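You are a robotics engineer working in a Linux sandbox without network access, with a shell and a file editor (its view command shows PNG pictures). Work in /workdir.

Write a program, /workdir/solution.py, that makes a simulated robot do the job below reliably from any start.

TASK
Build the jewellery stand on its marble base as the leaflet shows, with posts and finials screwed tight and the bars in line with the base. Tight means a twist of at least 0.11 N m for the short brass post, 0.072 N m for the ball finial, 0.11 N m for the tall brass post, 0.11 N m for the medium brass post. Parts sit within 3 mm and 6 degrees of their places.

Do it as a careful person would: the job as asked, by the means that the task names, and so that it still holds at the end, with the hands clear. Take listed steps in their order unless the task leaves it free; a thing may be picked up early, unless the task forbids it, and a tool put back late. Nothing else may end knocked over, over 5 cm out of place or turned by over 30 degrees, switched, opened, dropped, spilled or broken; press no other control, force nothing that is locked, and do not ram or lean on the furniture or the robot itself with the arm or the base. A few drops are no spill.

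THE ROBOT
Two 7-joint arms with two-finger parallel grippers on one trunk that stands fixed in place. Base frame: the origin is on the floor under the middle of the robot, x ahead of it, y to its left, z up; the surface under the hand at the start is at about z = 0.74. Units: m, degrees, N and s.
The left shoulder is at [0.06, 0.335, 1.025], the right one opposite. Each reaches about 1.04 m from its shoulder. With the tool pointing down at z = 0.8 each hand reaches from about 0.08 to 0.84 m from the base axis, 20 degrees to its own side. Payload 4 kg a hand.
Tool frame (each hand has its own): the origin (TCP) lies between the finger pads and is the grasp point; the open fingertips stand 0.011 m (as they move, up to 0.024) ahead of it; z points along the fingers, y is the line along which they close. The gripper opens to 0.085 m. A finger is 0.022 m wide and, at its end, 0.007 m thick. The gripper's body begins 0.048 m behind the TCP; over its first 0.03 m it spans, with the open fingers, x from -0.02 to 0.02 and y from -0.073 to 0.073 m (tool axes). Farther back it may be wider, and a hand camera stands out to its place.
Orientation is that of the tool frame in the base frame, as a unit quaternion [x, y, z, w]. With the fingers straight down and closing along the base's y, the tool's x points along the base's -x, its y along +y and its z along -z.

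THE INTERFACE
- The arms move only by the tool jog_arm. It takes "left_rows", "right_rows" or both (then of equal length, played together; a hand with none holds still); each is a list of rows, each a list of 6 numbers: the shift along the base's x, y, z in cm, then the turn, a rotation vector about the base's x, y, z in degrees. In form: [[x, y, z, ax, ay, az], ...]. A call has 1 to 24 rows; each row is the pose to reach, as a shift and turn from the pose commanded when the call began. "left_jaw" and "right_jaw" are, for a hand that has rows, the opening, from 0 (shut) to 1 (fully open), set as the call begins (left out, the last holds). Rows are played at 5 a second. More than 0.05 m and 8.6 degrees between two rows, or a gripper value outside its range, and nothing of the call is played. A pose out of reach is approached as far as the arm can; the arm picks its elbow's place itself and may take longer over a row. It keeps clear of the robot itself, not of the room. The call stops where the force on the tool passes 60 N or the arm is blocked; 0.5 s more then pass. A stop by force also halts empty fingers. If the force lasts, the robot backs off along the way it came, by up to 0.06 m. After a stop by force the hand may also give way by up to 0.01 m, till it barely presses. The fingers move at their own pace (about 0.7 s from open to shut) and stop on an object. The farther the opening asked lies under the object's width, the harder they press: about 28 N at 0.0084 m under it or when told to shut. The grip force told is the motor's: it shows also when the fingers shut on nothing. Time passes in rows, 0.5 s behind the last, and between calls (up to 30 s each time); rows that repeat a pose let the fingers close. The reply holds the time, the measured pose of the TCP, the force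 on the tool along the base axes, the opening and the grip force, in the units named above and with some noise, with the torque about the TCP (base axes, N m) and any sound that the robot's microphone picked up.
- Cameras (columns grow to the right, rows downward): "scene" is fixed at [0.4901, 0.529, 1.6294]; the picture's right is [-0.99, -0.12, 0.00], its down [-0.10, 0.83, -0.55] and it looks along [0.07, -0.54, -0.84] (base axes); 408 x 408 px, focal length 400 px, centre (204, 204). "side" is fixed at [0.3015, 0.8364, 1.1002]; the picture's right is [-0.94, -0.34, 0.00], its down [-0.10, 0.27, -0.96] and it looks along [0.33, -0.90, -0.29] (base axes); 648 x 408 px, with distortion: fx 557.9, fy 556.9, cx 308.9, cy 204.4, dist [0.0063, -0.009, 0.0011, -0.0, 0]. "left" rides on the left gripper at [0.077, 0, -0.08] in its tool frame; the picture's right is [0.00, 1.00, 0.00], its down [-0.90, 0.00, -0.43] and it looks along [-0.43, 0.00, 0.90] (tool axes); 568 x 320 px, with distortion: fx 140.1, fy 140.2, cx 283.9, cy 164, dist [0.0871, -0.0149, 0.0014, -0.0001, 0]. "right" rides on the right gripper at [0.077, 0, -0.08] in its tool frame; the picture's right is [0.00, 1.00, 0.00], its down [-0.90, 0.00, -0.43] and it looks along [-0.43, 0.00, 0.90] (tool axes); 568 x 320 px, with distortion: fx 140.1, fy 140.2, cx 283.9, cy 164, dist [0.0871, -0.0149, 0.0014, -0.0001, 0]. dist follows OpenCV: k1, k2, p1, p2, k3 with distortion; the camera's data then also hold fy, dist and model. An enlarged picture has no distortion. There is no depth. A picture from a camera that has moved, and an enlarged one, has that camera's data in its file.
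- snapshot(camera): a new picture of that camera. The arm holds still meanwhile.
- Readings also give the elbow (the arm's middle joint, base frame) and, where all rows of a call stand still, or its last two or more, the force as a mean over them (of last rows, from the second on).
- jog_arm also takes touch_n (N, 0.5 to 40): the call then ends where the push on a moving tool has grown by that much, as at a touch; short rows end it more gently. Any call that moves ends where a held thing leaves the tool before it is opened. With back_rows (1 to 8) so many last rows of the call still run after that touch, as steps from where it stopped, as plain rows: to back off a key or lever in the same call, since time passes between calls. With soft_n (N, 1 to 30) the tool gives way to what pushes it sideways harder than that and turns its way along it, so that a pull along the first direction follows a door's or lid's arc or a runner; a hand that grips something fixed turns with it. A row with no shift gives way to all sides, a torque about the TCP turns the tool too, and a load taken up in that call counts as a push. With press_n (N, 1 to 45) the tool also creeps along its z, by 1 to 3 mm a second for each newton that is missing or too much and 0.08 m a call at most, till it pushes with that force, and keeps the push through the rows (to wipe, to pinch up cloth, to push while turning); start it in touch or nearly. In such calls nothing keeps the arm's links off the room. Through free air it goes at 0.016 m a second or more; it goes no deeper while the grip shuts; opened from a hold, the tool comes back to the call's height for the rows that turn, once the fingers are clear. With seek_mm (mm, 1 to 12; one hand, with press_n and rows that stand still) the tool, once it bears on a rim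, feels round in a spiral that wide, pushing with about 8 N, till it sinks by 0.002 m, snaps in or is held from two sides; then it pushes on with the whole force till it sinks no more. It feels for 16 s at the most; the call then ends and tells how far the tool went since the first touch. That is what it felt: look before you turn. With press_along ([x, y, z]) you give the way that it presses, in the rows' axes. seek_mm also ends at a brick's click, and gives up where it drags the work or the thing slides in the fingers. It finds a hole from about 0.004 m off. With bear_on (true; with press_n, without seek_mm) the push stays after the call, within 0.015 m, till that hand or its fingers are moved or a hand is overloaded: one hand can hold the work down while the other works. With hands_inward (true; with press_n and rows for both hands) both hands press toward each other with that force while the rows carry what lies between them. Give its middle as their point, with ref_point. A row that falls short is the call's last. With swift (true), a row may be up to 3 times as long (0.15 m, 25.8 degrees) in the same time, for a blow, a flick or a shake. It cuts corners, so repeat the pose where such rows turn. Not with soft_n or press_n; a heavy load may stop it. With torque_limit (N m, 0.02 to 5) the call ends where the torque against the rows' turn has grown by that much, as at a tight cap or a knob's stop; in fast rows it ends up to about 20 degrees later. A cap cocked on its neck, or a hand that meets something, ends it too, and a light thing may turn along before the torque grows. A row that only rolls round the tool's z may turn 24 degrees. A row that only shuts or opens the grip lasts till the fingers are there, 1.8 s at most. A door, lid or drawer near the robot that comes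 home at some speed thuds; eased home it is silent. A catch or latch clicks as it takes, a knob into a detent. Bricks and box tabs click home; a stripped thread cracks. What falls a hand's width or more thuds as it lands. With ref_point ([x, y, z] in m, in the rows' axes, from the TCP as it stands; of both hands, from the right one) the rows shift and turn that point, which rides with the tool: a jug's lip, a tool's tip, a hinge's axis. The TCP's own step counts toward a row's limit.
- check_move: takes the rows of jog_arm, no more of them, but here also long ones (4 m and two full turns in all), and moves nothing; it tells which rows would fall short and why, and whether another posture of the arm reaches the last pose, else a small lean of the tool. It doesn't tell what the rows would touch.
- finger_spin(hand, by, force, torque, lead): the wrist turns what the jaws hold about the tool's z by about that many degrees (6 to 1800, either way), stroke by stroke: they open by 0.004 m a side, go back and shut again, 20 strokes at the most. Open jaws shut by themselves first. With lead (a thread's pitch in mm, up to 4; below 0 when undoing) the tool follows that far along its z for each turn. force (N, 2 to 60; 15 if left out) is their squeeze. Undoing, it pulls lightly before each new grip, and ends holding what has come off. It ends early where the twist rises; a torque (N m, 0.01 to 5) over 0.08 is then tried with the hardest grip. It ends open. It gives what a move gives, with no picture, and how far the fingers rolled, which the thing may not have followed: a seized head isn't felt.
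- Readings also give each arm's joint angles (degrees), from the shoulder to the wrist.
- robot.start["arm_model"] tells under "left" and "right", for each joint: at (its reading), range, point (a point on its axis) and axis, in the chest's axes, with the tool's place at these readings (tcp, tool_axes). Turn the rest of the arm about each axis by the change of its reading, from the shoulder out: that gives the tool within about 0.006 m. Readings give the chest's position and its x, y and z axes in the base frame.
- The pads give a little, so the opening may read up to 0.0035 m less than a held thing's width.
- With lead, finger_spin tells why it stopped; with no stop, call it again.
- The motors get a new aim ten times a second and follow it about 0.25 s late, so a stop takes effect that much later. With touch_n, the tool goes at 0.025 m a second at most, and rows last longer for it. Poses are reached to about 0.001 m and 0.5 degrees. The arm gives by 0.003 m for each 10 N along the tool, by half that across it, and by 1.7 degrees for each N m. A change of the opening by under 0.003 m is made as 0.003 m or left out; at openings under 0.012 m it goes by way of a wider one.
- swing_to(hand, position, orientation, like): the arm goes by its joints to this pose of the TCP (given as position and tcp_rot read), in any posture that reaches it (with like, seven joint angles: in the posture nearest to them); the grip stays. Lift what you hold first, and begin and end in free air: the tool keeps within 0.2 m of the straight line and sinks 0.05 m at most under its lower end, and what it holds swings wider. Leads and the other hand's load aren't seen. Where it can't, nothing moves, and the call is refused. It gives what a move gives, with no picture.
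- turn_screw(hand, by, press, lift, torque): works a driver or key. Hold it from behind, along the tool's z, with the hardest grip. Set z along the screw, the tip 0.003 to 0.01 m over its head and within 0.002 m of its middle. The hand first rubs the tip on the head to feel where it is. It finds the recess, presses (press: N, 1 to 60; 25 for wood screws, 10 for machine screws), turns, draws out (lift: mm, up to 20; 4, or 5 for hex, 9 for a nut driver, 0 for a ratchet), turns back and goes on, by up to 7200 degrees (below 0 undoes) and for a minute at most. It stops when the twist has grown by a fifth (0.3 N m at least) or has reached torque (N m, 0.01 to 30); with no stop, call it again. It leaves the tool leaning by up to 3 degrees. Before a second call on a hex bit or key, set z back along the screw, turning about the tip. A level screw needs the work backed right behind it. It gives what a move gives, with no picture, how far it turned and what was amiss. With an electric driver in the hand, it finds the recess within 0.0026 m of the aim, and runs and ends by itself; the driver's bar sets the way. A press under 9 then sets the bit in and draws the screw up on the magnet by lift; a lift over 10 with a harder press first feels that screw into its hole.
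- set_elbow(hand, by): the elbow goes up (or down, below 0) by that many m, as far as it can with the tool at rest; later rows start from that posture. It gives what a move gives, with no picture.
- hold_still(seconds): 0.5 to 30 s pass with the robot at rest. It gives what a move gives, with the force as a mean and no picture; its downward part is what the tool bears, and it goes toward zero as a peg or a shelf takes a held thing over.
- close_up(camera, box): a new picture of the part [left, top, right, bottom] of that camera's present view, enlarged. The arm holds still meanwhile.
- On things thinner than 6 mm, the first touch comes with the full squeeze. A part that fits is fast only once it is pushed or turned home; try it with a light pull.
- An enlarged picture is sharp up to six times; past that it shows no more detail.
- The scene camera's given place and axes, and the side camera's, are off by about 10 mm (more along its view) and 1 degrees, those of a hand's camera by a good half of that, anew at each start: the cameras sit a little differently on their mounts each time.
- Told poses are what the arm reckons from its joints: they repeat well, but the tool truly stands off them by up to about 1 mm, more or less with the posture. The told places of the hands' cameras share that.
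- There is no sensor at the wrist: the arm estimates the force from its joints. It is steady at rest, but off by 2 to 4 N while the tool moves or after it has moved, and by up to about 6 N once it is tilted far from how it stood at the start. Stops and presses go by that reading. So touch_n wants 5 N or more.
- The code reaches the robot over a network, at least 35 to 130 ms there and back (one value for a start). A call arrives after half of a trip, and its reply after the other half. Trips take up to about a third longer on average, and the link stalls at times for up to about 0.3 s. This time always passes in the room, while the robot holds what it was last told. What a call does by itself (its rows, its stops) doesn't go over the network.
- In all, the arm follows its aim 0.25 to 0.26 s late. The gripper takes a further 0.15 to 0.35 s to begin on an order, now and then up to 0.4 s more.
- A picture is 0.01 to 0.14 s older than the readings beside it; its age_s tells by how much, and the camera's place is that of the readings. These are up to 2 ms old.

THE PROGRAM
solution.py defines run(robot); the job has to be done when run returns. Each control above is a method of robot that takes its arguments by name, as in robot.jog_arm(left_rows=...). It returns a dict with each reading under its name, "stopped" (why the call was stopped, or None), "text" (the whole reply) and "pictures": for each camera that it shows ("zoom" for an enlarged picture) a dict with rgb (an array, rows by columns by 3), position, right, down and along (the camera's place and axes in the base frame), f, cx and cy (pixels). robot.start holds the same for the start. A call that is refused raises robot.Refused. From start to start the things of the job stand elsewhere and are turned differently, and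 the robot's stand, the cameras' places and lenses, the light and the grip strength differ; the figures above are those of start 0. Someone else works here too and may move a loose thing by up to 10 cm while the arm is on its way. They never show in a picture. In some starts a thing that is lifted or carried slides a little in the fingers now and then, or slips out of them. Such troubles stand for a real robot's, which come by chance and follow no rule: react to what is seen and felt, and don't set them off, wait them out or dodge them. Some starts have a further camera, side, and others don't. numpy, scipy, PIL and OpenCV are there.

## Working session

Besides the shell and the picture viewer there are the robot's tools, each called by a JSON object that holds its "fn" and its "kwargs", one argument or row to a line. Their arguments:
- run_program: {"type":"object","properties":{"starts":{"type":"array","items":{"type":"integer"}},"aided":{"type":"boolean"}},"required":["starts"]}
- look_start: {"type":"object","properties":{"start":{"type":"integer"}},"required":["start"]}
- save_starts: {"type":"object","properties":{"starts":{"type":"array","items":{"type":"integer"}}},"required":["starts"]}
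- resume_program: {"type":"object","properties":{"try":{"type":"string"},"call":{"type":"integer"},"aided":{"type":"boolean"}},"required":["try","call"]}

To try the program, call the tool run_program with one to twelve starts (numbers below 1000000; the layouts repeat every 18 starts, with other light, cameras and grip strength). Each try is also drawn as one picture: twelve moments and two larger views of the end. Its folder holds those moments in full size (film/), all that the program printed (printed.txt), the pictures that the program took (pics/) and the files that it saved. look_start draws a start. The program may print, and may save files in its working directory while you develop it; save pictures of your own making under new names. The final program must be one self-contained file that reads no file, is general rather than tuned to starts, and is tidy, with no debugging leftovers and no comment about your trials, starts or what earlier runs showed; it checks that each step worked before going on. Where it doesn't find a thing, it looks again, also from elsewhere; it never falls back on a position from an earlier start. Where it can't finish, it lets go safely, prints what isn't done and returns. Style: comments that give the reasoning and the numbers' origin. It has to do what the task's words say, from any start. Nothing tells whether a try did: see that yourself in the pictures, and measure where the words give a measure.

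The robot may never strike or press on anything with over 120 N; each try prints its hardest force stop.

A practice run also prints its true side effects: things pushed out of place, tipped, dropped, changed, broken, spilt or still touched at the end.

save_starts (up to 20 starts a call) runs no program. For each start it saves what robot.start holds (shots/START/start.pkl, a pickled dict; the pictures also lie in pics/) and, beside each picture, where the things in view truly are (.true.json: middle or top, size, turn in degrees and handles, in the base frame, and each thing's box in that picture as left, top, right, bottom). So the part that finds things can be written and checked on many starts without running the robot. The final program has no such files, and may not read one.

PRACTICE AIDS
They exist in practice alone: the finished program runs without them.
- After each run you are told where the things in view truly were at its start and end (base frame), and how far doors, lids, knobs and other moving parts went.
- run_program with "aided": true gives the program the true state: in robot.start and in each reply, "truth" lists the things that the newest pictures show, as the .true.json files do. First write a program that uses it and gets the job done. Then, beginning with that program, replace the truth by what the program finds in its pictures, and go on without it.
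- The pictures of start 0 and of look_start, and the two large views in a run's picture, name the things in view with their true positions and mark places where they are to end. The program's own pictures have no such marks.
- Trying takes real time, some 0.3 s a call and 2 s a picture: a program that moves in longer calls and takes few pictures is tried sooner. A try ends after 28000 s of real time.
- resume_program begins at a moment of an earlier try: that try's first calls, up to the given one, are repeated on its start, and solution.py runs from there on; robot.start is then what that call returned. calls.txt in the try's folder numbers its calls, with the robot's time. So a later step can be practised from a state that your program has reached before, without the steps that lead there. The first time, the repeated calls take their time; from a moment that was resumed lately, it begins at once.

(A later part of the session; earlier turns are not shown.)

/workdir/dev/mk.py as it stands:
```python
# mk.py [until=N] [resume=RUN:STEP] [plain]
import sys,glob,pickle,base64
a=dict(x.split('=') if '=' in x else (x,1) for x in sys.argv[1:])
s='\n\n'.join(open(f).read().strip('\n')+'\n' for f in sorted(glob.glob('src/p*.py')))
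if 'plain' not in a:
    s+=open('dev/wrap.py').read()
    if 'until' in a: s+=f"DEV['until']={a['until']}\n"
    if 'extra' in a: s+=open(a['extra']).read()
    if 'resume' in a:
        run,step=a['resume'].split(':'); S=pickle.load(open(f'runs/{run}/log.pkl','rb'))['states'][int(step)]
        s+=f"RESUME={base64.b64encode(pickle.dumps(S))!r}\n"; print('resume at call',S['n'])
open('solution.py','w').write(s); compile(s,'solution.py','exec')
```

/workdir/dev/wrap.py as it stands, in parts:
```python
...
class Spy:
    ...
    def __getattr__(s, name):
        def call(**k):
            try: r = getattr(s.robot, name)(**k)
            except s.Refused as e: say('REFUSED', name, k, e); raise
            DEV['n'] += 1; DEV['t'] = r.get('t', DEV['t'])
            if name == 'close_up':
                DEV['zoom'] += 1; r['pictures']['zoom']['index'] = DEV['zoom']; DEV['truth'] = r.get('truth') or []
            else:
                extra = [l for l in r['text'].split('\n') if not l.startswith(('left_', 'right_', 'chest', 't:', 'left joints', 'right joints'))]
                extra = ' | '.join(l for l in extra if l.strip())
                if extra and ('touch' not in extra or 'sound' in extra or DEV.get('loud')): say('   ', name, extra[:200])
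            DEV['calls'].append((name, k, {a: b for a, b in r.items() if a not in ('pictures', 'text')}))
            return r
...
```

{"fn": "run_program", "kwargs": {
  "starts": [21],
  "aided": true
}}

```text
start 21: the program ran to its end; ended at 489 s after 318 calls; force stops 0; side effects: none; picture: runs/020_start21/film.png
truly, at the start (base frame, m): brass collar middle [0.577, 0.39, 0.75], turned -91.0 degrees; walnut bar middle [0.558, -0.22, 0.761], turned -90.0 degrees; brass collar middle [0.576, 0.33, 0.75], turned -91.0 degrees; walnut bar middle [0.605, -0.22, 0.761], turned -90.0 degrees; brass collar middle [0.575, 0.27, 0.75], turned -91.0 degrees; walnut bar middle [0.652, -0.22, 0.761], turned -90.0 degrees; ring cone middle [0.704, -0.28, 0.773], turned -90.0 degrees; ring cone middle [0.704, -0.16, 0.773], turned -90.0 degrees; ring cone middle [0.704, -0.22, 0.773], turned -90.0 degrees; trinket pot middle [0.775, -0.265, 0.758], turned -90.0 degrees; trinket pot lid middle [0.775, -0.175, 0.758], turned -90.0 degrees; short brass post middle [0.741, 0.327, 0.785], turned -91.0 degrees; ball finial middle [0.657, 0.389, 0.757], turned -91.0 degrees; tall brass post middle [0.739, 0.267, 0.82], turned -91.0 degrees; ball finial middle [0.656, 0.329, 0.757], turned -91.0 degrees; medium brass post middle [0.742, 0.387, 0.803], turned -91.0 degrees
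truly, at the end (base frame, m): brass collar middle [0.66, 0.168, 0.765], turned -90.0 degrees; walnut bar middle [0.558, -0.22, 0.761], turned -90.0 degrees; brass collar middle [0.661, 0.062, 0.765], turned -106.0 degrees; walnut bar middle [0.605, -0.22, 0.761], turned -90.0 degrees; brass collar middle [0.662, -0.046, 0.765], turned -90.0 degrees; walnut bar middle [0.652, -0.22, 0.761], turned -90.0 degrees; ring cone middle [0.704, -0.28, 0.773], turned -90.0 degrees; ring cone middle [0.704, -0.16, 0.773], turned -90.0 degrees; ring cone middle [0.704, -0.22, 0.773], turned -90.0 degrees; trinket pot middle [0.775, -0.265, 0.758], turned -90.0 degrees; trinket pot lid middle [0.775, -0.175, 0.758], turned -90.0 degrees; short brass post middle [0.66, 0.168, 0.81], turned -103.0 degrees; ball finial middle [0.657, 0.389, 0.757], turned -91.0 degrees; tall brass post middle [0.739, 0.267, 0.82], turned -91.0 degrees; ball finial middle [0.656, 0.329, 0.757], turned -91.0 degrees; medium brass post middle [0.742, 0.387, 0.803], turned -91.0 degrees
s far along as the tool got
[ 219  303.6]     jog_arm stopped in row 1 (left hand): the force on the tool changed by as much as was asked; the commanded pose now lies on the row's line, as far along as the tool got
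the left hand fell short: out of reach; looking again
[ 226  313.5]     jog_arm stopped in row 1 (left hand): the force on the tool changed by as much as was asked; the commanded pose now lies on the row's line, as far along as the tool got
[ 253  343.1] SURVEY [0.6221 0.0606] -0.0 [('tray', [0.654, 0.33], -1), ('tray', [0.67, -0.22], -1), ('leaflet', [0.817, 0.135], 1)]
[ 253  343.1]    short post err [1.7 2.3 5.5]; medium post err [-2.8  1.5  0. ]; finial err [-3.8  0.7 -0. ]; finial err [-3.3  0.5 -0. ]; finial err [ -3.6 -59.3  -0. ]; pink cone err [-1.6 -2.1 -5. ]; teal cone err [ 1.5 -0.7 -5. ]
[ 259  381.8]   at short post z85 [0.9  0.86] [219 201] moved [-2.4 -2.7 -3.2] err [-0.7 -0.3  2.3]
[ 264  387.6]   at_load short post z86 [0.8] [152] moved [-0.2 -1.4 -1.2] err [-1.9 -1.8  0.1]
[ 265  388.9] FETCHED short post left tilt 0 shift 0.0 yaw 180 180 w 0.016
[ 269  392.2]   at collar z88 [0.67 0.95] [184 185] moved [-2.7 -0.4  0. ] err [-0.8 -0.8  1.3]
[ 271  393.1]   at_load short post z89 [0.95] [110] moved [-1.5 -1.1 -2.1] err [-2.1 -1.   0.4] tilt 1
[ 273  395.4]     jog_arm stopped in row 1 (left hand): the force on the tool changed by as much as was asked; the commanded pose now lies on the row's line, as far along as the tool got
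[ 274  396.5]     jog_arm stopped in row 1 (left hand): the force on the tool changed by as much as was asked; the commanded pose now lies on the row's line, as far along as the tool got
[ 277  399.8]   holds True
[ 277  399.8] INSERTED True [-0.7  1.4  3.3]
[ 284  407.2]   at short post z91 [0.97 0.97] [155 123] moved [ 0.2 -1.2 -0.8] err [-1.3 -0.6  1.3]
[ 284  407.2]   stroke left (np.int64(310), np.int64(20))
[ 289  413.8]   at short post z93 [0.93 0.9 ] [151 124] moved [0.1 1.2 0.6] err [-1.1  0.6  1.9]
[ 313  479.8]     finger_spin fingers rolled: 1.0 | strokes: 2 | stopped: the twist at the wrist rose to the torque asked for
[ 314  480.5]   tight True
Stopped: enough. Not done: the medium post, tight; the tall post, tight; the left bar; the middle bar; the right bar; the left finial, tight and with its bar in line; the right finial, tight and with its bar in line; the middle finial, tight and with its bar in line; the pink cone; the teal cone; the cream cone; the pot; the lid.
[ 318  488.9] cpu 131
```

```bash
cd /workdir && sed -i "s/if extra and ('touch' not in extra/extra = extra.split('; the commanded')[0].replace('the force on the tool changed by as much as was asked', 'TOUCH')\n                if extra and ('touch' not in extra/; s/say('   ', name, extra\[:200\])/say('   ', extra[:160], *[(r[h + '_position'], r[h + '_force']) for h in ('left', 'right') if h + '_rows' in k])/" dev/wrap.py; cut -c1-210 runs/020_start21/printed.txt | sed 's/the force on the tool changed by as much as was asked.*/TOUCH/' | head -70
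```

```text
[  58   79.2]   _marble pins z26 [0.54 0.7  0.53 0.74 0.85 0.72 0.57 0.82 0.87 0.92 0.64 0.92 0.85 0.89] [222 205 205 246 185 217 269 283 138 156 217 208 148 170] moved [ 2.1 -1.2  0. ] 
[  58   79.2] SURVEY [0.6221 0.0606] -0.0 [('tray', [0.654, 0.33], -1), ('tray', [0.67, -0.22], -1), ('leaflet', [0.82, 0.137], 0)]
[  58   79.2]    collar err [-3.4  1.5  0. ]; collar err [-3.2  1.1  0. ]; short post err [-2.8  2.3  0.5]; medium post err [-2.8  1.8  0. ]; finial err [-3.8  1.  -0. ]; finial err [-3.6  1.  -0. ]; finial err
[  59  110.3] STEP 1 standing up the parts that lie
[  60  111.4] STEP 2 the left collar
[  65  118.6]   at collar z28 [0.96 0.92] [200 200] moved [ 3.2 -1.4  1.7] err [-0.2  0.2  1.7]
[  70  123.6]   at_load collar z29 [0.97] [134] moved [ 0.8 -0.3 -1.1] err [-0.3 -0.1  0.6]
[  71  124.7] FETCHED collar left tilt 0 shift 0.0 yaw 270 270 w 0.0304
[  75  127.9]   at stud z31 [0.97 0.81] [79 80] moved [ 0.7 -0.8  0.6] 
[  77  128.9]   at_load collar z32 [1.] [123] moved [ 0.8  0.1 -1. ] err [-0.2  0.4  0.8] tilt 1
[  79  131.7]     jog_arm stopped in row 1 (left hand): TOUCH
[  79  131.7] INSERTED True [ 0.3 -0.1  1.2]
[  89  140.1]   at collar z34 [0.97 0.88] [200 200] moved [ 0.   0.8 -0.7] err [-0.8  0.9  1. ]
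[  90  141.2] STEP 3 the middle collar
[  96  147.5]   at collar z36 [0.96 0.92] [200 200] moved [ 2.5 -1.   1.2] err [-0.7  0.1  1.2]
[ 101  151.8]   at_load collar z37 [0.94] [142] moved [ 1.  -0.1 -1.4] err [ 0.2 -0.2 -0.2]
[ 102  153.1] FETCHED collar left tilt 0 shift 0.0 yaw 315 300 w 0.0316
[ 107  157.4]   at stud z39 [0.94 0.8 ] [79 79] moved [ 0.4 -0.1  0.8] 
[ 109  158.4]   at_load collar z40 [1.] [126] moved [0.4 0.5 0.1] err [0.1 0.5 2. ]
[ 111  161.2]     jog_arm stopped in row 1 (left hand): TOUCH
[ 111  161.2] INSERTED True [-0.   0.4  0.7]
[ 121  170.5]   at collar z42 [0.96 0.97] [200 200] moved [ 0.3  0.1 -0.6] err [-0.3  0.   1. ]
[ 122  171.7] STEP 4 the right collar
[ 129  179.1]   at collar z44 [0.95 0.96] [200 200] moved [ 1.2 -0.8  1.2] err [-0.9  0.1  1.2]
[ 134  183.4]   at_load collar z45 [0.99] [93] moved [ 0.7  0.2 -0. ] err [-0.1  0.4  1.2]
[ 135  184.6]     jog_arm stopped in row 2 (left hand): the held thing left the tool; the commanded pose is now the measured one
the collar slipped out of the fingers; looking again
[ 162  210.6] SURVEY [0.6221 0.0606] -0.0 [('tray', [0.654, 0.33], -1), ('tray', [0.67, -0.22], -1), ('leaflet', [0.817, 0.135], 2)]
[ 162  210.6]    short post err [-2.6  2.1  0.5]; medium post err [-2.9  1.7  0. ]; finial err [-3.7  1.  -0. ]; finial err [-3.2  0.8 -0. ]; finial err [ -3.6 -59.1  -0. ]; pink cone err [-1.7 -1.9 -5. ]; teal
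[ 168  247.5]   at collar z59 [0.8  0.94] [200 200] moved [ 0.4 -1.3  1.9] err [-1.8 -0.7  1.9]
[ 173  252.1]   at_load collar z60 [0.93] [134] moved [-1.   0.2 -0.2] err [-1.5 -0.5  1.7]
[ 174  253.4] FETCHED collar left tilt 6 shift 0.0 yaw 90 90 w 0.0304
[ 179  257.9]   at stud z62 [0.99 1.  ] [81 66] moved [-0.3 -0.1  0.3] 
[ 181  259.0]   at_load collar z63 [1.] [120] moved [-0.7 -0.5  0.1] err [-1.3 -0.6  1.1]
[ 183  261.8]     jog_arm stopped in row 1 (left hand): TOUCH
[ 183  261.8] INSERTED True [ 0.6 -0.5  1.5]
[ 189  266.4]   at collar z65 [0.96 0.89] [200 200] moved [-0.5  0.6 -0.3] err [-1.1 -0.   1.6]
[ 190  267.6] STEP 5 the short post, tight
[ 200  282.8]   at short post z67 [0.9  0.87] [221 211] moved [ 1.4 -1.9  1.5] err [-1.2  0.2  2. ]
[ 205  288.6]   at_load short post z68 [0.96] [149] moved [ 1.8 -0.3 -0.9] err [ 0.6 -0.2  0.1]
[ 206  289.8] FETCHED short post left tilt -6 shift 0.0 yaw 300 300 w 0.0155
[ 214  299.5]   at collar z70 [0.95 0.89] [191 200] moved [-0.3 -0.3  0.4] err [-1.1  0.6  1.3]
[ 216  300.4]   at_load short post z71 [0.99] [129] moved [ 2.2 -1.4 -1.5] err [ 0.9 -1.7 -0.6]
[ 218  302.6]     jog_arm stopped in row 1 (left hand): TOUCH
[ 219  303.6]     jog_arm stopped in row 1 (left hand): TOUCH
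the left hand fell short: out of reach; looking again
[ 226  313.5]     jog_arm stopped in row 1 (left hand): TOUCH
[ 253  343.1] SURVEY [0.6221 0.0606] -0.0 [('tray', [0.654, 0.33], -1), ('tray', [0.67, -0.22], -1), ('leaflet', [0.817, 0.135], 1)]
[ 253  343.1]    short post err [1.7 2.3 5.5]; medium post err [-2.8  1.5  0. ]; finial err [-3.8  0.7 -0. ]; finial err [-3.3  0.5 -0. ]; finial err [ -3.6 -59.3  -0. ]; pink cone err [-1.6 -2.1 -5. ]; teal co
[ 259  381.8]   at short post z85 [0.9  0.86] [219 201] moved [-2.4 -2.7 -3.2] err [-0.7 -0.3  2.3]
[ 264  387.6]   at_load short post z86 [0.8] [152] moved [-0.2 -1.4 -1.2] err [-1.9 -1.8  0.1]
[ 265  388.9] FETCHED short post left tilt 0 shift 0.0 yaw 180 180 w 0.016
[ 269  392.2]   at collar z88 [0.67 0.95] [184 185] moved [-2.7 -0.4  0. ] err [-0.8 -0.8  1.3]
[ 271  393.1]   at_load short post z89 [0.95] [110] moved [-1.5 -1.1 -2.1] err [-2.1 -1.   0.4] tilt 1
[ 273  395.4]     jog_arm stopped in row 1 (left hand): TOUCH
[ 274  396.5]     jog_arm stopped in row 1 (left hand): TOUCH
[ 277  399.8]   holds True
[ 277  399.8] INSERTED True [-0.7  1.4  3.3]
[ 284  407.2]   at short post z91 [0.97 0.97] [155 123] moved [ 0.2 -1.2 -0.8] err [-1.3 -0.6  1.3]
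[ 284  407.2]   stroke left (np.int64(310), np.int64(20))
[ 289  413.8]   at short post z93 [0.93 0.9 ] [151 124] moved [0.1 1.2 0.6] err [-1.1  0.6  1.9]
[ 313  479.8]     finger_spin fingers rolled: 1.0 | strokes: 2 | stopped: the twist at the wrist rose to the torque asked for
[ 314  480.5]   tight True
Stopped: enough. Not done: the medium post, tight; the tall post, tight; the left bar; the middle bar; the right bar; the left finial, tight and with its bar in line; the right finial, tight and with its bar in
[ 318  488.9] cpu 131
```

```bash
cd /workdir && cat > dev/calls.py <<'EOF'
import sys,pickle,numpy as np
from scipy.spatial.transform import Rotation
np.set_printoptions(precision=1,suppress=True,linewidth=200)
L=pickle.load(open(f'runs/{sys.argv[1]}/log.pkl','rb'))
for rng in sys.argv[2:]:
  a,b=map(int,rng.split('-')); side='left'
  for i in range(a,b+1):
    n,k,r=L['calls'][i-1]
    side='left' if 'left_rows' in k or 'left' in (k.get('hand'),k.get('camera')) else 'right'
    if side+'_position' not in r: print(i,n); continue
    rows=k.get(side+'_rows'); e=Rotation.from_matrix(Rotation.from_quat(r[side+'_tcp_rot']).as_matrix()@np.diag([-1,1,-1])).as_euler('ZYX',degrees=True)
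    print(i,side[0],(len(rows),np.array(rows[-1])*[10,10,10,1,1,1]) if rows else n,{a.replace(side+'_',''):round(b,2) if isinstance(b,float) else b for a,b in k.items() if 'rows' not in a},'->',np.array(r[side+'_position'])*1000,e,'F',np.array(r[side+'_force']),'w',r[side+'_grip_width'],r[side+'_finger_force'],(r['stopped'] or '')[:24],'j7',r[side+'_joint angles'][6] if 'j' in sys.argv[0] else '')
EOF
python dev/calls.py 020_start21 130-137 216-226 | sed 's/array//; s/  */ /g'
```

```text
130 l (1, ([ 1.7, -0. , 1.7, 0.2, -0. , -0.2])) {} -> [573.7 271.4 796.1] [-89.9 -5.5 -0.2] F [-0.4 -0.5 -0.4] w 0.0424 0.0 j7 
131 l (1, ([ 0.4, -0.2, -19.2, -0.5, -0.2, -0.1])) {'touch_n': 6} -> [574.2 271.5 776.7] [-89.9 -6. 0.2] F [-0.1 0. 0.2] w 0.0424 0.0 j7 
132 l (1, ([-0.1, -0.3, -3.8, -0. , 0.2, -0.1])) {} -> [574. 271.1 773.5] [-89.8 -6.3 -0. ] F [0.1 0.2 0.6] w 0.0424 0.1 j7 
133 l (1, ([0, 0, 0, 0, 0, 0])) {'jaw': 0.0} -> [574.2 271.2 773.5] [-89.8 -6.3 -0. ] F [0.1 0.4 0.3] w 0.0304 37.7 j7 
134 close_up
135 l (2, ([-0.1, -0. , 29.4, 0.3, -0. , -0.2])) {} -> [573.9 271.2 802.8] [-90.5 -6. 0.2] F [ 0.4 1.3 -0.3] w 0.0 30.6 stopped in row 2 (left h j7 
136 l (1, ([0, 0, 0, 0, 0, 0])) {'jaw': 0.12} -> [574. 271.2 802.8] [-90.5 -6. 0.2] F [ 0.4 1.2 -0.4] w 0.0099 0.0 j7 
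137 l (3, ([ 0., 0., 40., 0., -0., 0.])) {} -> [573.6 271.1 843. ] [-90.4 -6. 0.2] F [ 0.2 1.1 -0.5] w 0.0099 0.0 j7 
216 close_up
217 l (1, ([ 0.3, 0.8, -10. , 0.5, -0.1, -0.3])) {} -> [662.1 168.9 841.1] [-59.7 -5.7 0.1] F [ 0.7 0.7 -1.2] w 0.0155 38.5 j7 
218 l (1, ([ -0.6, -0.1, -11.9, -0.4, -0.1, -0.3])) {'touch_n': 6} -> [660.6 168.8 835. ] [-60.3 -6.2 0. ] F [-1. -0.6 -0.7] w 0.0155 37.9 stopped in row 1 (left h j7 
219 l (1, ([ 0.9, 0. , -5.8, 0.1, 0.1, 0.3])) {'touch_n': 6} -> [660.7 168.8 835. ] [-60.4 -6.2 -0.1] F [-2. -1.5 -0.1] w 0.0155 37.4 stopped in row 1 (left h j7 
220 l (1, ([ 0. , 0. , 16.7, 0. , -0. , -0. ])) {} -> [663.5 170.8 855.3] [-60.1 -6.4 0.4] F [0.2 0.9 1.3] w 0.0155 37.9 j7 
221 l (1, ([-2.8, -2. , -3.6, -0.1, 0.6, -0.3])) {} -> [659. 167.7 848.1] [-60.2 -5.9 -0.6] F [ 0.7 1.1 -1.4] w 0.0155 37.8 j7 
222 l (1, ([ 0., 0., 10., -0., 0., 0.])) {'touch_n': 6} -> [659. 167.2 856.4] [-60.2 -6. -0.6] F [ 1.5 0.9 -2. ] w 0.0155 37.8 j7 
223 l (5, ([-197.3, -15.4, 0. , 0.2, -0.6, 0.1])) {} -> [462.3 152.6 857.8] [-60.2 -6. 0.3] F [-0.3 0.9 -1.6] w 0.0155 37.9 j7 
224 l (1, ([-0.6, -0.8, -1.4, -0.2, 0.2, 0. ])) {} -> [460.3 151.1 855.6] [-60.1 -6.3 -0.2] F [ 0. 1.7 -1.3] w 0.0155 38.1 j7 
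225 l (1, ([ 1.4, 0.7, -27.3, 0.3, -0.1, -0.1])) {} -> [462.1 152.2 828.5] [-60.1 -5.6 0.1] F [-0.1 1.9 -0.7] w 0.0155 38.3 j7 
226 l (1, ([ -0.4, -0.4, -33.2, -0.5, -0.2, -0.1])) {'touch_n': 6} -> [462. 152.5 801.8] [-60.5 -6.3 -0.1] F [ 1.4 0.4 -0.2] w 0.0155 38.0 stopped in row 1 (left h j7 
```

View /workdir/runs/020_start21/film.png

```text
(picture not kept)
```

```bash
cd /workdir && ls && wc -l src/* dev/wrap.py dev/mk.py && cat src/p0_head.py src/p1_things.py
```

```text
dev
pics
runs
shots
solution.py
src
start0
tmp
   47 src/p0_head.py
  124 src/p1_things.py
  381 src/p2_vision.py
  259 src/p3_motion.py
  559 src/p4_job.py
   94 dev/wrap.py
   12 dev/mk.py
 1476 total
"""Builds the jewellery stand with two arms and their hand cameras."""
from functools import partial
from itertools import product

import cv2
import numpy as np
from scipy import ndimage
from scipy.optimize import least_squares
from scipy.spatial import ConvexHull
from scipy.spatial.transform import Rotation

MM = 0.001
UP = np.array([0.0, 0.0, 1.0])
DOWN = np.diag([-1.0, 1.0, -1.0])  # the tool's axes with the fingers straight down
TABLE = 0.74


class Trouble(Exception):
    """A step did not work; the message says what was seen or felt."""


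def turned(axes, degrees):
    return Rotation.from_euler(axes, degrees, degrees=True).as_matrix()


def length(vectors):
    return np.linalg.norm(vectors, axis=-1)


def unit(vectors):
    return vectors / length(vectors)[..., None]


def azimuth(vectors):
    return np.degrees(np.arctan2(vectors[..., 1], vectors[..., 0]))


def wrapped(degrees, period=360):
    return (degrees + period / 2) % period - period / 2


def grid(centre, half, step):
    """Points over a level rectangle; rows run along x and columns along y."""
    x, y = (middle + np.arange(-reach, reach + step / 2, step) for middle, reach in zip(centre, half))
    return np.stack(np.broadcast_arrays(x[:, None], y, centre[2]), -1)


# ---------------------------------------------------------------------------------------------
# The things. Their sizes are those of the kit, in mm; their places come from the pictures alone.
# ---------------------------------------------------------------------------------------------

def lathe(*profile, y=0):
    """The corners of a round, convex piece with these (radius, height) pairs."""
    around = turned("z", np.arange(0, 360, 11.25)[:, None])[:, :, 0]
    return np.vstack([radius * around + [0, y, height] for radius, height in profile]) * MM


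def block(x, y, z):
    """The corners of a box with these (from, to) pairs."""
    return np.array(list(product(x, y, z))) * MM


def edge_points(hull):
    """Points along the creases of a convex hull, at most 4 mm apart."""
    for face, neighbours, plane in zip(hull.simplices, hull.neighbors, hull.equations):
        for corner, neighbour in enumerate(neighbours):
            if plane[:3] @ hull.equations[neighbour, :3] < 0.999:
                a, b = hull.points[np.delete(face, corner)]
                yield np.linspace(a, b, int(length(b - a) / (4 * MM)) + 2)


class Shape:
    """A form of convex pieces, with its origin in the middle of its underside and z up.

    trim: pieces of another colour than the rest.  lying: its tilts at rest on its side.
    width: where it is gripped.  tips: the least height of the fingertips over its underside.
    waist: the least height of the pads' point of contact.  bite: that point's way from the tips.
    thread: its turns, of 1 mm each.
    """

    def __init__(self, *pieces, trim=(), lying=(), width=0, tips=2, waist=0, bite=14, thread=0):
        self.pieces, self.trim, self.lying, self.thread = pieces, trim, lying, thread
        self.width, self.tips, self.waist, self.bite = width * MM, tips * MM, waist * MM, bite * MM
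        hulls = [ConvexHull(piece) for piece in (*pieces, *trim)]
        self.planes = [np.unique(hull.equations.round(6), axis=0) for hull in hulls]
        points = np.vstack([run for hull in hulls for run in edge_points(hull)])
        self.cloud = points[np.unique((points / (4 * MM)).round(), axis=0, return_index=True)[1]]
        self.low, self.high = points.min(0), points.max(0)
        self.middle, self.height = (self.low + self.high) / 2, self.high[2]

    def gap(self, points, pieces=None):
        """How far points lie outside the form, or its first few pieces; below zero inside."""
        return np.min([(points @ planes[:, :3].T + planes[:, 3]).max(-1) for planes in self.planes[:pieces]], 0)


def post_shape(shaft):
    return Shape(lathe((8, 0), (8, shaft - 1), (7, shaft)), lathe((3, shaft), (3, shaft + 20), (2, shaft + 21)),
                 lying=(90,), width=16, waist=shaft - 12, thread=3)


def tray_shape(x, y):
    """Only a tray's rim can be in the way; it stands 11 mm over the table."""
    return Shape(*(block((side * x, side * (x - 3)), (-y, y), (0, 11)) for side in (-1, 1)),
                 *(block((-x, x), (side * y, side * (y - 3)), (0, 11)) for side in (-1, 1)))


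BALL = [(11 * np.sin(angle), 13 - 11 * np.cos(angle)) for angle in np.linspace(0.5, 3.1, 12)]
COLLAR = Shape(lathe((16, 0), (16, 8.5), (14.5, 10)), width=32)
POSTS = {"short": post_shape(60), "tall": post_shape(130), "medium": post_shape(95)}  # from left to right
BAR = Shape(block((-9, 9), (-49, 49), (0, 14)), trim=[lathe((3, 14), (3, 20), y=y) for y in (-43, 43)], width=18)
FINIAL = Shape(lathe(*BALL), lathe((8, 0), (8, 5)), lying=(76.6,), width=22, waist=13, bite=6, thread=6)
CONE = Shape(lathe((13, 0), (13, 18), (3.5, 55), (2, 56)), lying=(104.4,), width=26, tips=2.5)
POT = Shape(lathe((24, 0), (24, 26)), lying=(90,), width=48, tips=10)
LID = Shape(lathe((23.5, 6), (23.5, 10)), lathe((19, 0), (19, 6)), trim=[lathe((7, 10), (7, 26))], width=14, tips=12)
STUD = Shape(lathe((3, 0), (3, 16.5), (2, 17.5)))
PEG = Shape(lathe((3, 0), (3, 13), (2, 14)))
RING = Shape(lathe((28.5, 0), (28.5, 7)))
SPIGOT_END = Shape(lathe((3, 0), (3, 6), (2, 7)))  # what shows of a post above its bar
MARBLE = Shape(block((-70, 70), (-135, 135), (-20, 0)))
TRAYS = {"blue": tray_shape(125, 95), "dark": tray_shape(150, 95)}
# The leaflet is an A3 board that leans back by 30 degrees on a wedge.
LEAFLET = Shape(np.vstack([block((0, 150), (-210, 210), (0,)), block((150,), (-210, 210), (260,))]))

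# On the marble, from its middle (x away from the robot, y to the left), from left to right.
STUDS = np.array([[39, 107.5, 0], [39, 0, 0], [39, -107.5, 0]]) * MM
PEGS = np.array([[-39, 105.4, 0], [-39, 58.1, 0], [-39, 10.8, 0]]) * MM
RING_PLACE = np.array([-39, -80.5, 0]) * MM
PINS = Shape(*(pin.pieces[0] + place for pin, places in ((STUD, STUDS), (PEG, PEGS), (RING, [RING_PLACE])) for place in places))
MARBLE_TOP = TABLE + 20 * MM
LEVELS = TABLE + np.array([0, 5, 11, 20]) * MM  # the table, a tray's floor, its rails, the marble


class Thing:
    """A shape at a place: foot is the middle of its underside, turn holds its axes."""

    def __init__(self, name, shape, colour, foot=None, turn=np.eye(3)):
        self.name, self.shape, self.colour, self.foot, self.turn = name, shape, colour, foot, turn

    def copy(self):
        return Thing(self.name, self.shape, self.colour, self.foot, self.turn)

    def placed(self, points):
        return points @ self.turn.T + self.foot

    def gap(self, points):
        return self.shape.gap((points - self.foot) @ self.turn)

    @property
    def middle(self):
        return self.placed(self.shape.middle)

    @property
    def bottom(self):
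        return self.placed(self.shape.cloud)[:, 2].min()

    @property
    def top(self):
        return self.placed(self.shape.cloud)[:, 2].max()

    @property
    def upright(self):
        return self.turn[2, 2] > 0.9

    @property
    def yaw(self):
        return azimuth(self.turn[:, 1]) - 90

    def hulls(self):
        return [self.placed(piece) for piece in (*self.shape.pieces, *self.shape.trim)]
```

```bash
cd /workdir && cat src/p3_motion.py
```

```text
# ---------------------------------------------------------------------------------------------
# Moving. A pose is [x, y, z, yaw, tilt, lean]. At yaw 0 a hand's camera is on the robot's side of
# the fingers; tilt turns about the line along which they close and raises the camera's side.
# Yaw is not wrapped, since the wrist has less than one turn.
# ---------------------------------------------------------------------------------------------

TOUCH = 6  # N; the force reading is off by up to 4 N in motion
ROOMY, TIGHT = 15 * MM, 2 * MM  # the clearance that is wanted, and the least that will do


def frames(poses):
    return (turned("ZYX", poses[..., 3:].reshape(-1, 3)) @ DOWN).reshape(*poses.shape[:-1], 3, 3)


def raised(poses, heights):
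    return poses + np.multiply.outer(heights, np.r_[UP, 0, 0, 0])


def between(start, end, step, turn_step=8.2):
    """Evenly spaced poses after the start, up to the end; a row may turn 8.6 degrees."""
    change = end - start
    count = int(np.ceil(max(length(change[:3]) / step, np.abs(change[3:]).sum() / turn_step, 1)))
    return start + change * np.arange(1, count + 1)[:, None] / count


def holding(point, yaws, tilt, held):
    """The poses with these yaws that bring a point of the tool's frame to a point in the room."""
    poses = np.stack(np.broadcast_arrays(*point, yaws, tilt, 0), -1)
    poses[..., :3] -= frames(poses) @ held
    return poses


def fingertip(width):
    """How far the fingertips stand ahead of the TCP: 11 mm when open, more as their 57 mm links swing in."""
    return np.sqrt(0.05715 ** 2 - (width / 2 - 0.0054) ** 2) - 0.03247


def hand_boxes(width):
    """The corners of boxes round the hand, in the tool's frame: the tips first, and last the four behind its camera's view."""
    half, tip = width / 2 / MM, fingertip(width) / MM
    finger = [(11, half, half + 7, tip - 16, tip), (14, half, half + 16, tip - 38, tip - 16),
              (14, half + 8, half + 24, tip - 38, tip - 28), (14, half + 8, half + 30, tip - 46, tip - 38),
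              (20, half + 1, half + 14, -48, tip - 38), (14, half + 8, half + 34, -48, tip - 46),
              (10, half + 20, max(half + 34, 58), -48, max(tip - 56, -47))]
    return np.array([*(block((-x, x), (side * inner, side * outer), z) for x, inner, outer, *z in finger for side in (-1, 1)),
                     block((-20, 20), (-73, 73), (-90, -48)), block((-43, 43), (-43, 43), (-360, -90)),
                     block((-60, -37), (-18, 18), (-130, -93)), block((40, 108), (-20, 20), (-130, -75)),
                     block((0, 90), (-47, 47), (-175, -148))])


def box_gap(points, boxes):
    """How far points lie from the nearest of the boxes, each given by points that span it."""
    low, high, points = boxes.min(1), boxes.max(1), points[..., None, :]
    return length(np.maximum(np.maximum(low - points, points - high), 0)).min(-1)


class Room:
    """What a hand has to keep clear of: a level floor, and as much of the things as rises above it."""

    def __init__(self, things, floor=LEVELS[1]):
        points = np.vstack([np.empty((0, 3)), *(thing.placed(thing.shape.cloud) for thing in things)])
        self.floor, self.points = floor, points[points[:, 2] > floor + MM]
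        self.slabs = [thing for thing in things if thing.shape in (MARBLE, LEAFLET) and thing.top > floor + MM]

    def clearance(self, poses, width, load=None):
        """For each pose, the least gap round the hand and its load, up to ROOMY. Tips may come down to the floor."""
        boxes = hand_boxes(width)
        corners = np.vstack([*boxes, *([load.placed(load.shape.cloud)] if load else [])])
        gaps = []
        for pose in poses:
            axes = frames(pose)
            local = (self.points - pose[:3]) @ axes
            local = local[((local > corners.min(0) - ROOMY) & (local < corners.max(0) + ROOMY)).all(1)]
            outer = corners @ axes.T + pose[:3]
            apart = [box_gap(local, boxes), outer[16:, 2] - self.floor, *(slab.gap(outer) for slab in self.slabs)]
            if load:
                apart.append(box_gap((local - load.foot) @ load.turn, load.shape.cloud[None]))
            gaps.append(np.concatenate(apart).min(initial=ROOMY))
        return np.array(gaps)


class Hand:
    """An arm with its gripper and camera. load is what it holds, as a thing in the tool's frame."""

    def __init__(self, robot, side):
        self.robot, self.side, self.sign = robot, side, 1 if side == "left" else -1
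        self.shoulder = np.array([0.06, 0.335 * self.sign, 1.025])
        self.parking = np.array([0.38, 0.48 * self.sign, 1.02, 180, 0, 0])
        self.camera, self.lens, self.load = Camera(), robot.start["pictures"][side], None
        self.read(robot.start)
        self.mount_place = (self.lens["position"] - self.pose[:3]) @ self.axes
        self.mount_axes = self.axes.T @ np.array([self.lens[way] for way in ("right", "down", "along")]).T

    def read(self, reply):
        """Takes in the readings of a reply; returns why its call was stopped, if it was."""
        place = np.array(reply[self.side + "_position"])
        self.axes = Rotation.from_quat(reply[self.side + "_tcp_rot"]).as_matrix()
        self.width = reply[self.side + "_grip_width"]
        yaw, tilt, lean = Rotation.from_matrix(self.axes @ DOWN).as_euler("ZYX", degrees=True)
        by_wrist = azimuth(place - self.shoulder) + 180 - self.sign * reply[self.side + "_joint angles"][6]
        self.pose = np.r_[place, by_wrist + wrapped(yaw - by_wrist), tilt, lean]
        return reply["stopped"]

    def carried(self):
        """The load as a thing in the room."""
        return Thing(self.load.name, self.load.shape, self.load.colour,
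                     self.pose[:3] + self.axes @ self.load.foot, self.axes @ self.load.turn)

    def take(self, thing):
        """Makes a thing of the room the load."""
        self.load = Thing(thing.name, thing.shape, thing.colour,
                          (thing.foot - self.pose[:3]) @ self.axes, self.axes.T @ thing.turn)

    def grips(self, shape):
        """Whether the fingers stand at this shape's width; the pads give by up to 3.5 mm."""
        return -4 * MM < self.width - shape.width < 2.5 * MM

    def reach(self, poses):
        """By how much poses lie within the arm's reach, in m, counting a degree as a mm.

        The wrist is 0.31 m behind the TCP; upper arm and forearm are 0.421 and 0.314 m and stretch to 0.722.
        The wrist bends by 117 and twists by 175 degrees, of which an elbow swung outward takes up to 25.
        """
        across, along = frames(poses)[..., 1], frames(poses)[..., 2]
        arm = poses[..., :3] - 0.3095 * along - self.shoulder
        stretch, heading = length(arm), np.radians(azimuth(arm))
        slope = np.arcsin(arm[..., 2] / stretch) - np.arccos(np.clip((stretch ** 2 - 0.0783) / (0.6286 * stretch), -1, 1))
        forearm = np.stack([np.cos(slope) * np.cos(heading), np.cos(slope) * np.sin(heading), np.sin(slope)], -1)
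        hinge = np.cross(forearm, along)
        bend = np.degrees(np.arccos((forearm * along).sum(-1)))
        twist = np.degrees(np.arctan2((np.cross(hinge, across) * along).sum(-1), -(hinge * across).sum(-1)))
        rough = poses[..., 3] - azimuth(poses[..., :3] - self.shoulder) - 180
        angles = [112 - bend, bend - 25, 150 - np.abs(rough + wrapped(twist - rough))]  # a straight wrist would flip
        return np.min([0.718 - stretch, stretch - 0.28, np.min(angles, 0) * MM], 0)

    def eased(self, poses):
        """Poses beyond the arm's stretch are leaned outward about the pads, by up to 12 degrees, to come within it."""
        axes = frames(poses)
        arm = poses[..., :3] - 0.3095 * axes[..., 2] - self.shoulder
        angle = np.clip((length(arm) - 0.716) / 0.28, 0, 0.21)
        leaned = Rotation.from_rotvec(unit(np.cross(arm, UP)) * angle[..., None]).as_matrix() @ axes
        angles = Rotation.from_matrix(leaned @ DOWN).as_euler("ZYX", degrees=True)
        return poses + np.concatenate([0.018 * (axes - leaned)[..., 2], wrapped(angles - poses[..., 3:])], -1)

    def rows(self, poses):
        turns_to = Rotation.from_matrix(frames(poses) @ self.axes.T).as_rotvec(degrees=True)
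        return np.c_[(poses[:, :3] - self.pose[:3]) * 100, turns_to].tolist()

    def jog(self, rows, **options):
        stopped = self.read(self.robot.jog_arm(**{self.side + "_rows": rows}, **options))
        if self.load and self.width < self.load.shape.width - 6 * MM:
            name, self.load = self.load.name, None
            raise Trouble(f"the {name} slipped out of the fingers")
        return stopped

    def move(self, pose, step=0.04, **options):
        """Goes straight toward a pose; returns why it was stopped, if it was."""
        for _ in range(0, len(between(self.pose, self.eased(pose), step)), 21):  # so that a call turns by under 180 degrees
            stopped = self.jog(self.rows(between(self.pose, self.eased(pose), step)[:21]), **options)
            if stopped:
                return stopped
        return None

    def is_at(self, pose, within):
        """Whether the hand is this near to a pose, counting a degree as 2 mm."""
        off = self.pose - self.eased(pose)
        return max(length(off[:3]), np.abs(off[3:]).max() * 2 * MM) < within

    def go(self, pose, step=0.04, **options):
        """Goes straight to a pose. A stop gets a second try, since the force reading can mimic a touch."""
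        for _ in range(2):
            stopped = self.move(pose, step, **options)
            if self.is_at(pose, 1.5 * MM if stopped else 4 * MM):
                return
        raise Trouble(f"the {self.side} hand fell short: {stopped or 'out of reach'}")

    def open_to(self, width):
        self.jog([[0] * 6], **{self.side + "_jaw": float(min(width / 0.085, 1))})

    def roll(self, degrees, sink=0):
        """Turns the tool about its own axis, to a greater yaw, by the 24 degrees a row that a pure roll may."""
        self.jog(np.linspace(0, np.r_[-100 * sink * UP, -degrees * self.axes[:, 2]], int(abs(degrees) // 24) + 2)[1:].tolist())

    def routes(self, goal):
        """Ways to a pose, shortest first: straight, or up, back to a lane, across, and down again."""
        def way(end):
            return [end, np.r_[end[:2], level, end[3:]], np.r_[min(end[0], lane), end[1], level, end[3:]]]

        found = [[self.pose, goal]]
        for rise, lane in product((0, 0.02, 0.045, 0.075, 0.11, 0.15, 0.2), (np.inf, 0.6, 0.52, 0.44)):
            level = max(self.pose[2], goal[2]) + rise
            found.append(way(self.pose) + way(goal)[::-1])
        return [self.eased(route) for route in
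                sorted(map(np.array, found), key=lambda route: length(np.diff(route[:, :3], axis=0)).sum())]

    def travel(self, goal, room):
        """Goes through free air to a pose, by the shortest way that has room, or else the roomiest."""
        ends = np.array([self.pose, self.eased(goal)])
        at_ends, best = room.clearance(ends, self.width, self.load), (-np.inf, None)
        for route in self.routes(goal):
            poses = np.vstack([between(start, end, ROOMY) for start, end in zip(route, route[1:])])
            if self.reach(poses).min() < min(self.reach(ends).min(), 0) - 3 * MM:
                continue
            gaps = room.clearance(poses, self.width, self.load)
            # Where an end is cramped, the way has to open out from there.
            wanted = (at_ends + 0.15 * length(poses[:, None, :3] - ends[:, :3])).min(1).clip(max=ROOMY) - MM
            if gaps.min() > min(TIGHT, at_ends.min() - MM) and (gaps - wanted).min() > best[0]:
                best = (gaps - wanted).min(), route
            if best[0] >= 0:
                break
        if best[1] is None:
            raise Trouble(f"there is no clear way for the {self.side} hand")
        for pose in best[1][1:]:
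            if not self.is_at(pose, 1.5 * MM):
                self.go(pose)

    def in_camera(self, local):
        """The tangents, rightward and downward, at which the camera sees points of the tool's frame."""
        seen = (local - self.mount_place) @ self.mount_axes
        return seen[..., :2] / np.maximum(seen[..., 2:], MM)

    def view(self, points, zoom=6, past_load=True):
        """A view that holds these points, enlarged by this much at the most."""
        slopes = self.in_camera((np.atleast_2d(points) - self.pose[:3]) @ self.axes).clip(-1.3, 1.3)
        radii = length(slopes)[:, None] ** 2
        bulge = 1 + self.lens["dist"][0] * radii + self.lens["dist"][1] * radii ** 2
        pixels = slopes * bulge * self.lens["f"] + [self.lens["cx"], self.lens["cy"]]
        size = np.array(self.lens["rgb"].shape[1::-1])
        half = size / 2 * np.clip((np.ptp(pixels, axis=0) / size).max() + 0.05, 1 / zoom, 0.9)
        middle = np.clip((pixels.min(0) + pixels.max(0)) / 2, half, size - half)
        reply = self.robot.close_up(camera=self.side, box=np.r_[middle - half, middle + half].round(2).tolist())
        blinds = [*(hand_boxes(self.width)[:-4] @ self.axes.T + self.pose[:3])]
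        return View(self.camera, reply["pictures"]["zoom"], blinds + (self.carried().hulls() if past_load and self.load else []))

    def lookouts(self, thing, near, room):
        """Two poses near this one from which the camera sees a thing past the fingers, from well apart."""
        steps = np.array(list(product((0, 25, 50, 75), (0, -35, 35, -60, 60), (0, 25, 50)))) * MM
        poses = self.eased(np.vstack([near + np.c_[steps @ turned("z", near[3] + turn).T, 0 * steps + [turn, 0, 0]]
                                      for turn in (0, -30, 30, -75, 75)]))
        sights = thing.middle - poses[:, :3] - frames(poses) @ self.mount_place
        local = np.einsum("pi,pij->pj", sights, frames(poses))
        along = np.linspace(0.3, 1, 20)[:, None]
        rays = self.mount_place + along[..., None] * local
        beside = box_gap(rays, hand_boxes(self.width)[:-4])
        if self.load:
            beside = np.minimum(beside, self.load.gap(rays))
        usable = (beside / along).min(0) > min(thing.shape.high[0] + 3 * MM, 12 * MM)
        usable &= (np.abs(self.in_camera(rays[-1])[:, 1]) < 0.8) & (self.reach(poses) > 0)
        usable[usable] = room.clearance(poses[usable], self.width, self.load) > 6 * MM
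        if usable.sum() < 2:
            raise Trouble(f"the {self.side} hand has no clear view of the {thing.name}")
        sights, poses = unit(sights[usable]), poses[usable]
        # Thirty degrees between the views fix the depth well, and 15 from the vertical part a post from
        # its collar; each such degree is worth 15 mm of way.
        slant = np.degrees(np.arccos(-sights[:, 2])).clip(max=15)
        worth = (np.degrees(np.arccos((sights @ sights.T).clip(max=1))).clip(max=30) + slant + slant[:, None]) * 15 * MM
        for start, end, weight in ((near, poses[:, None], 1), (poses[:, None], poses, 1), (poses, near, 2)):
            worth = worth - weight * length((end - start) * [1, 1, 1, 2 * MM, 0, 0])
        return poses[list(np.unravel_index(worth.argmax(), worth.shape))]
```

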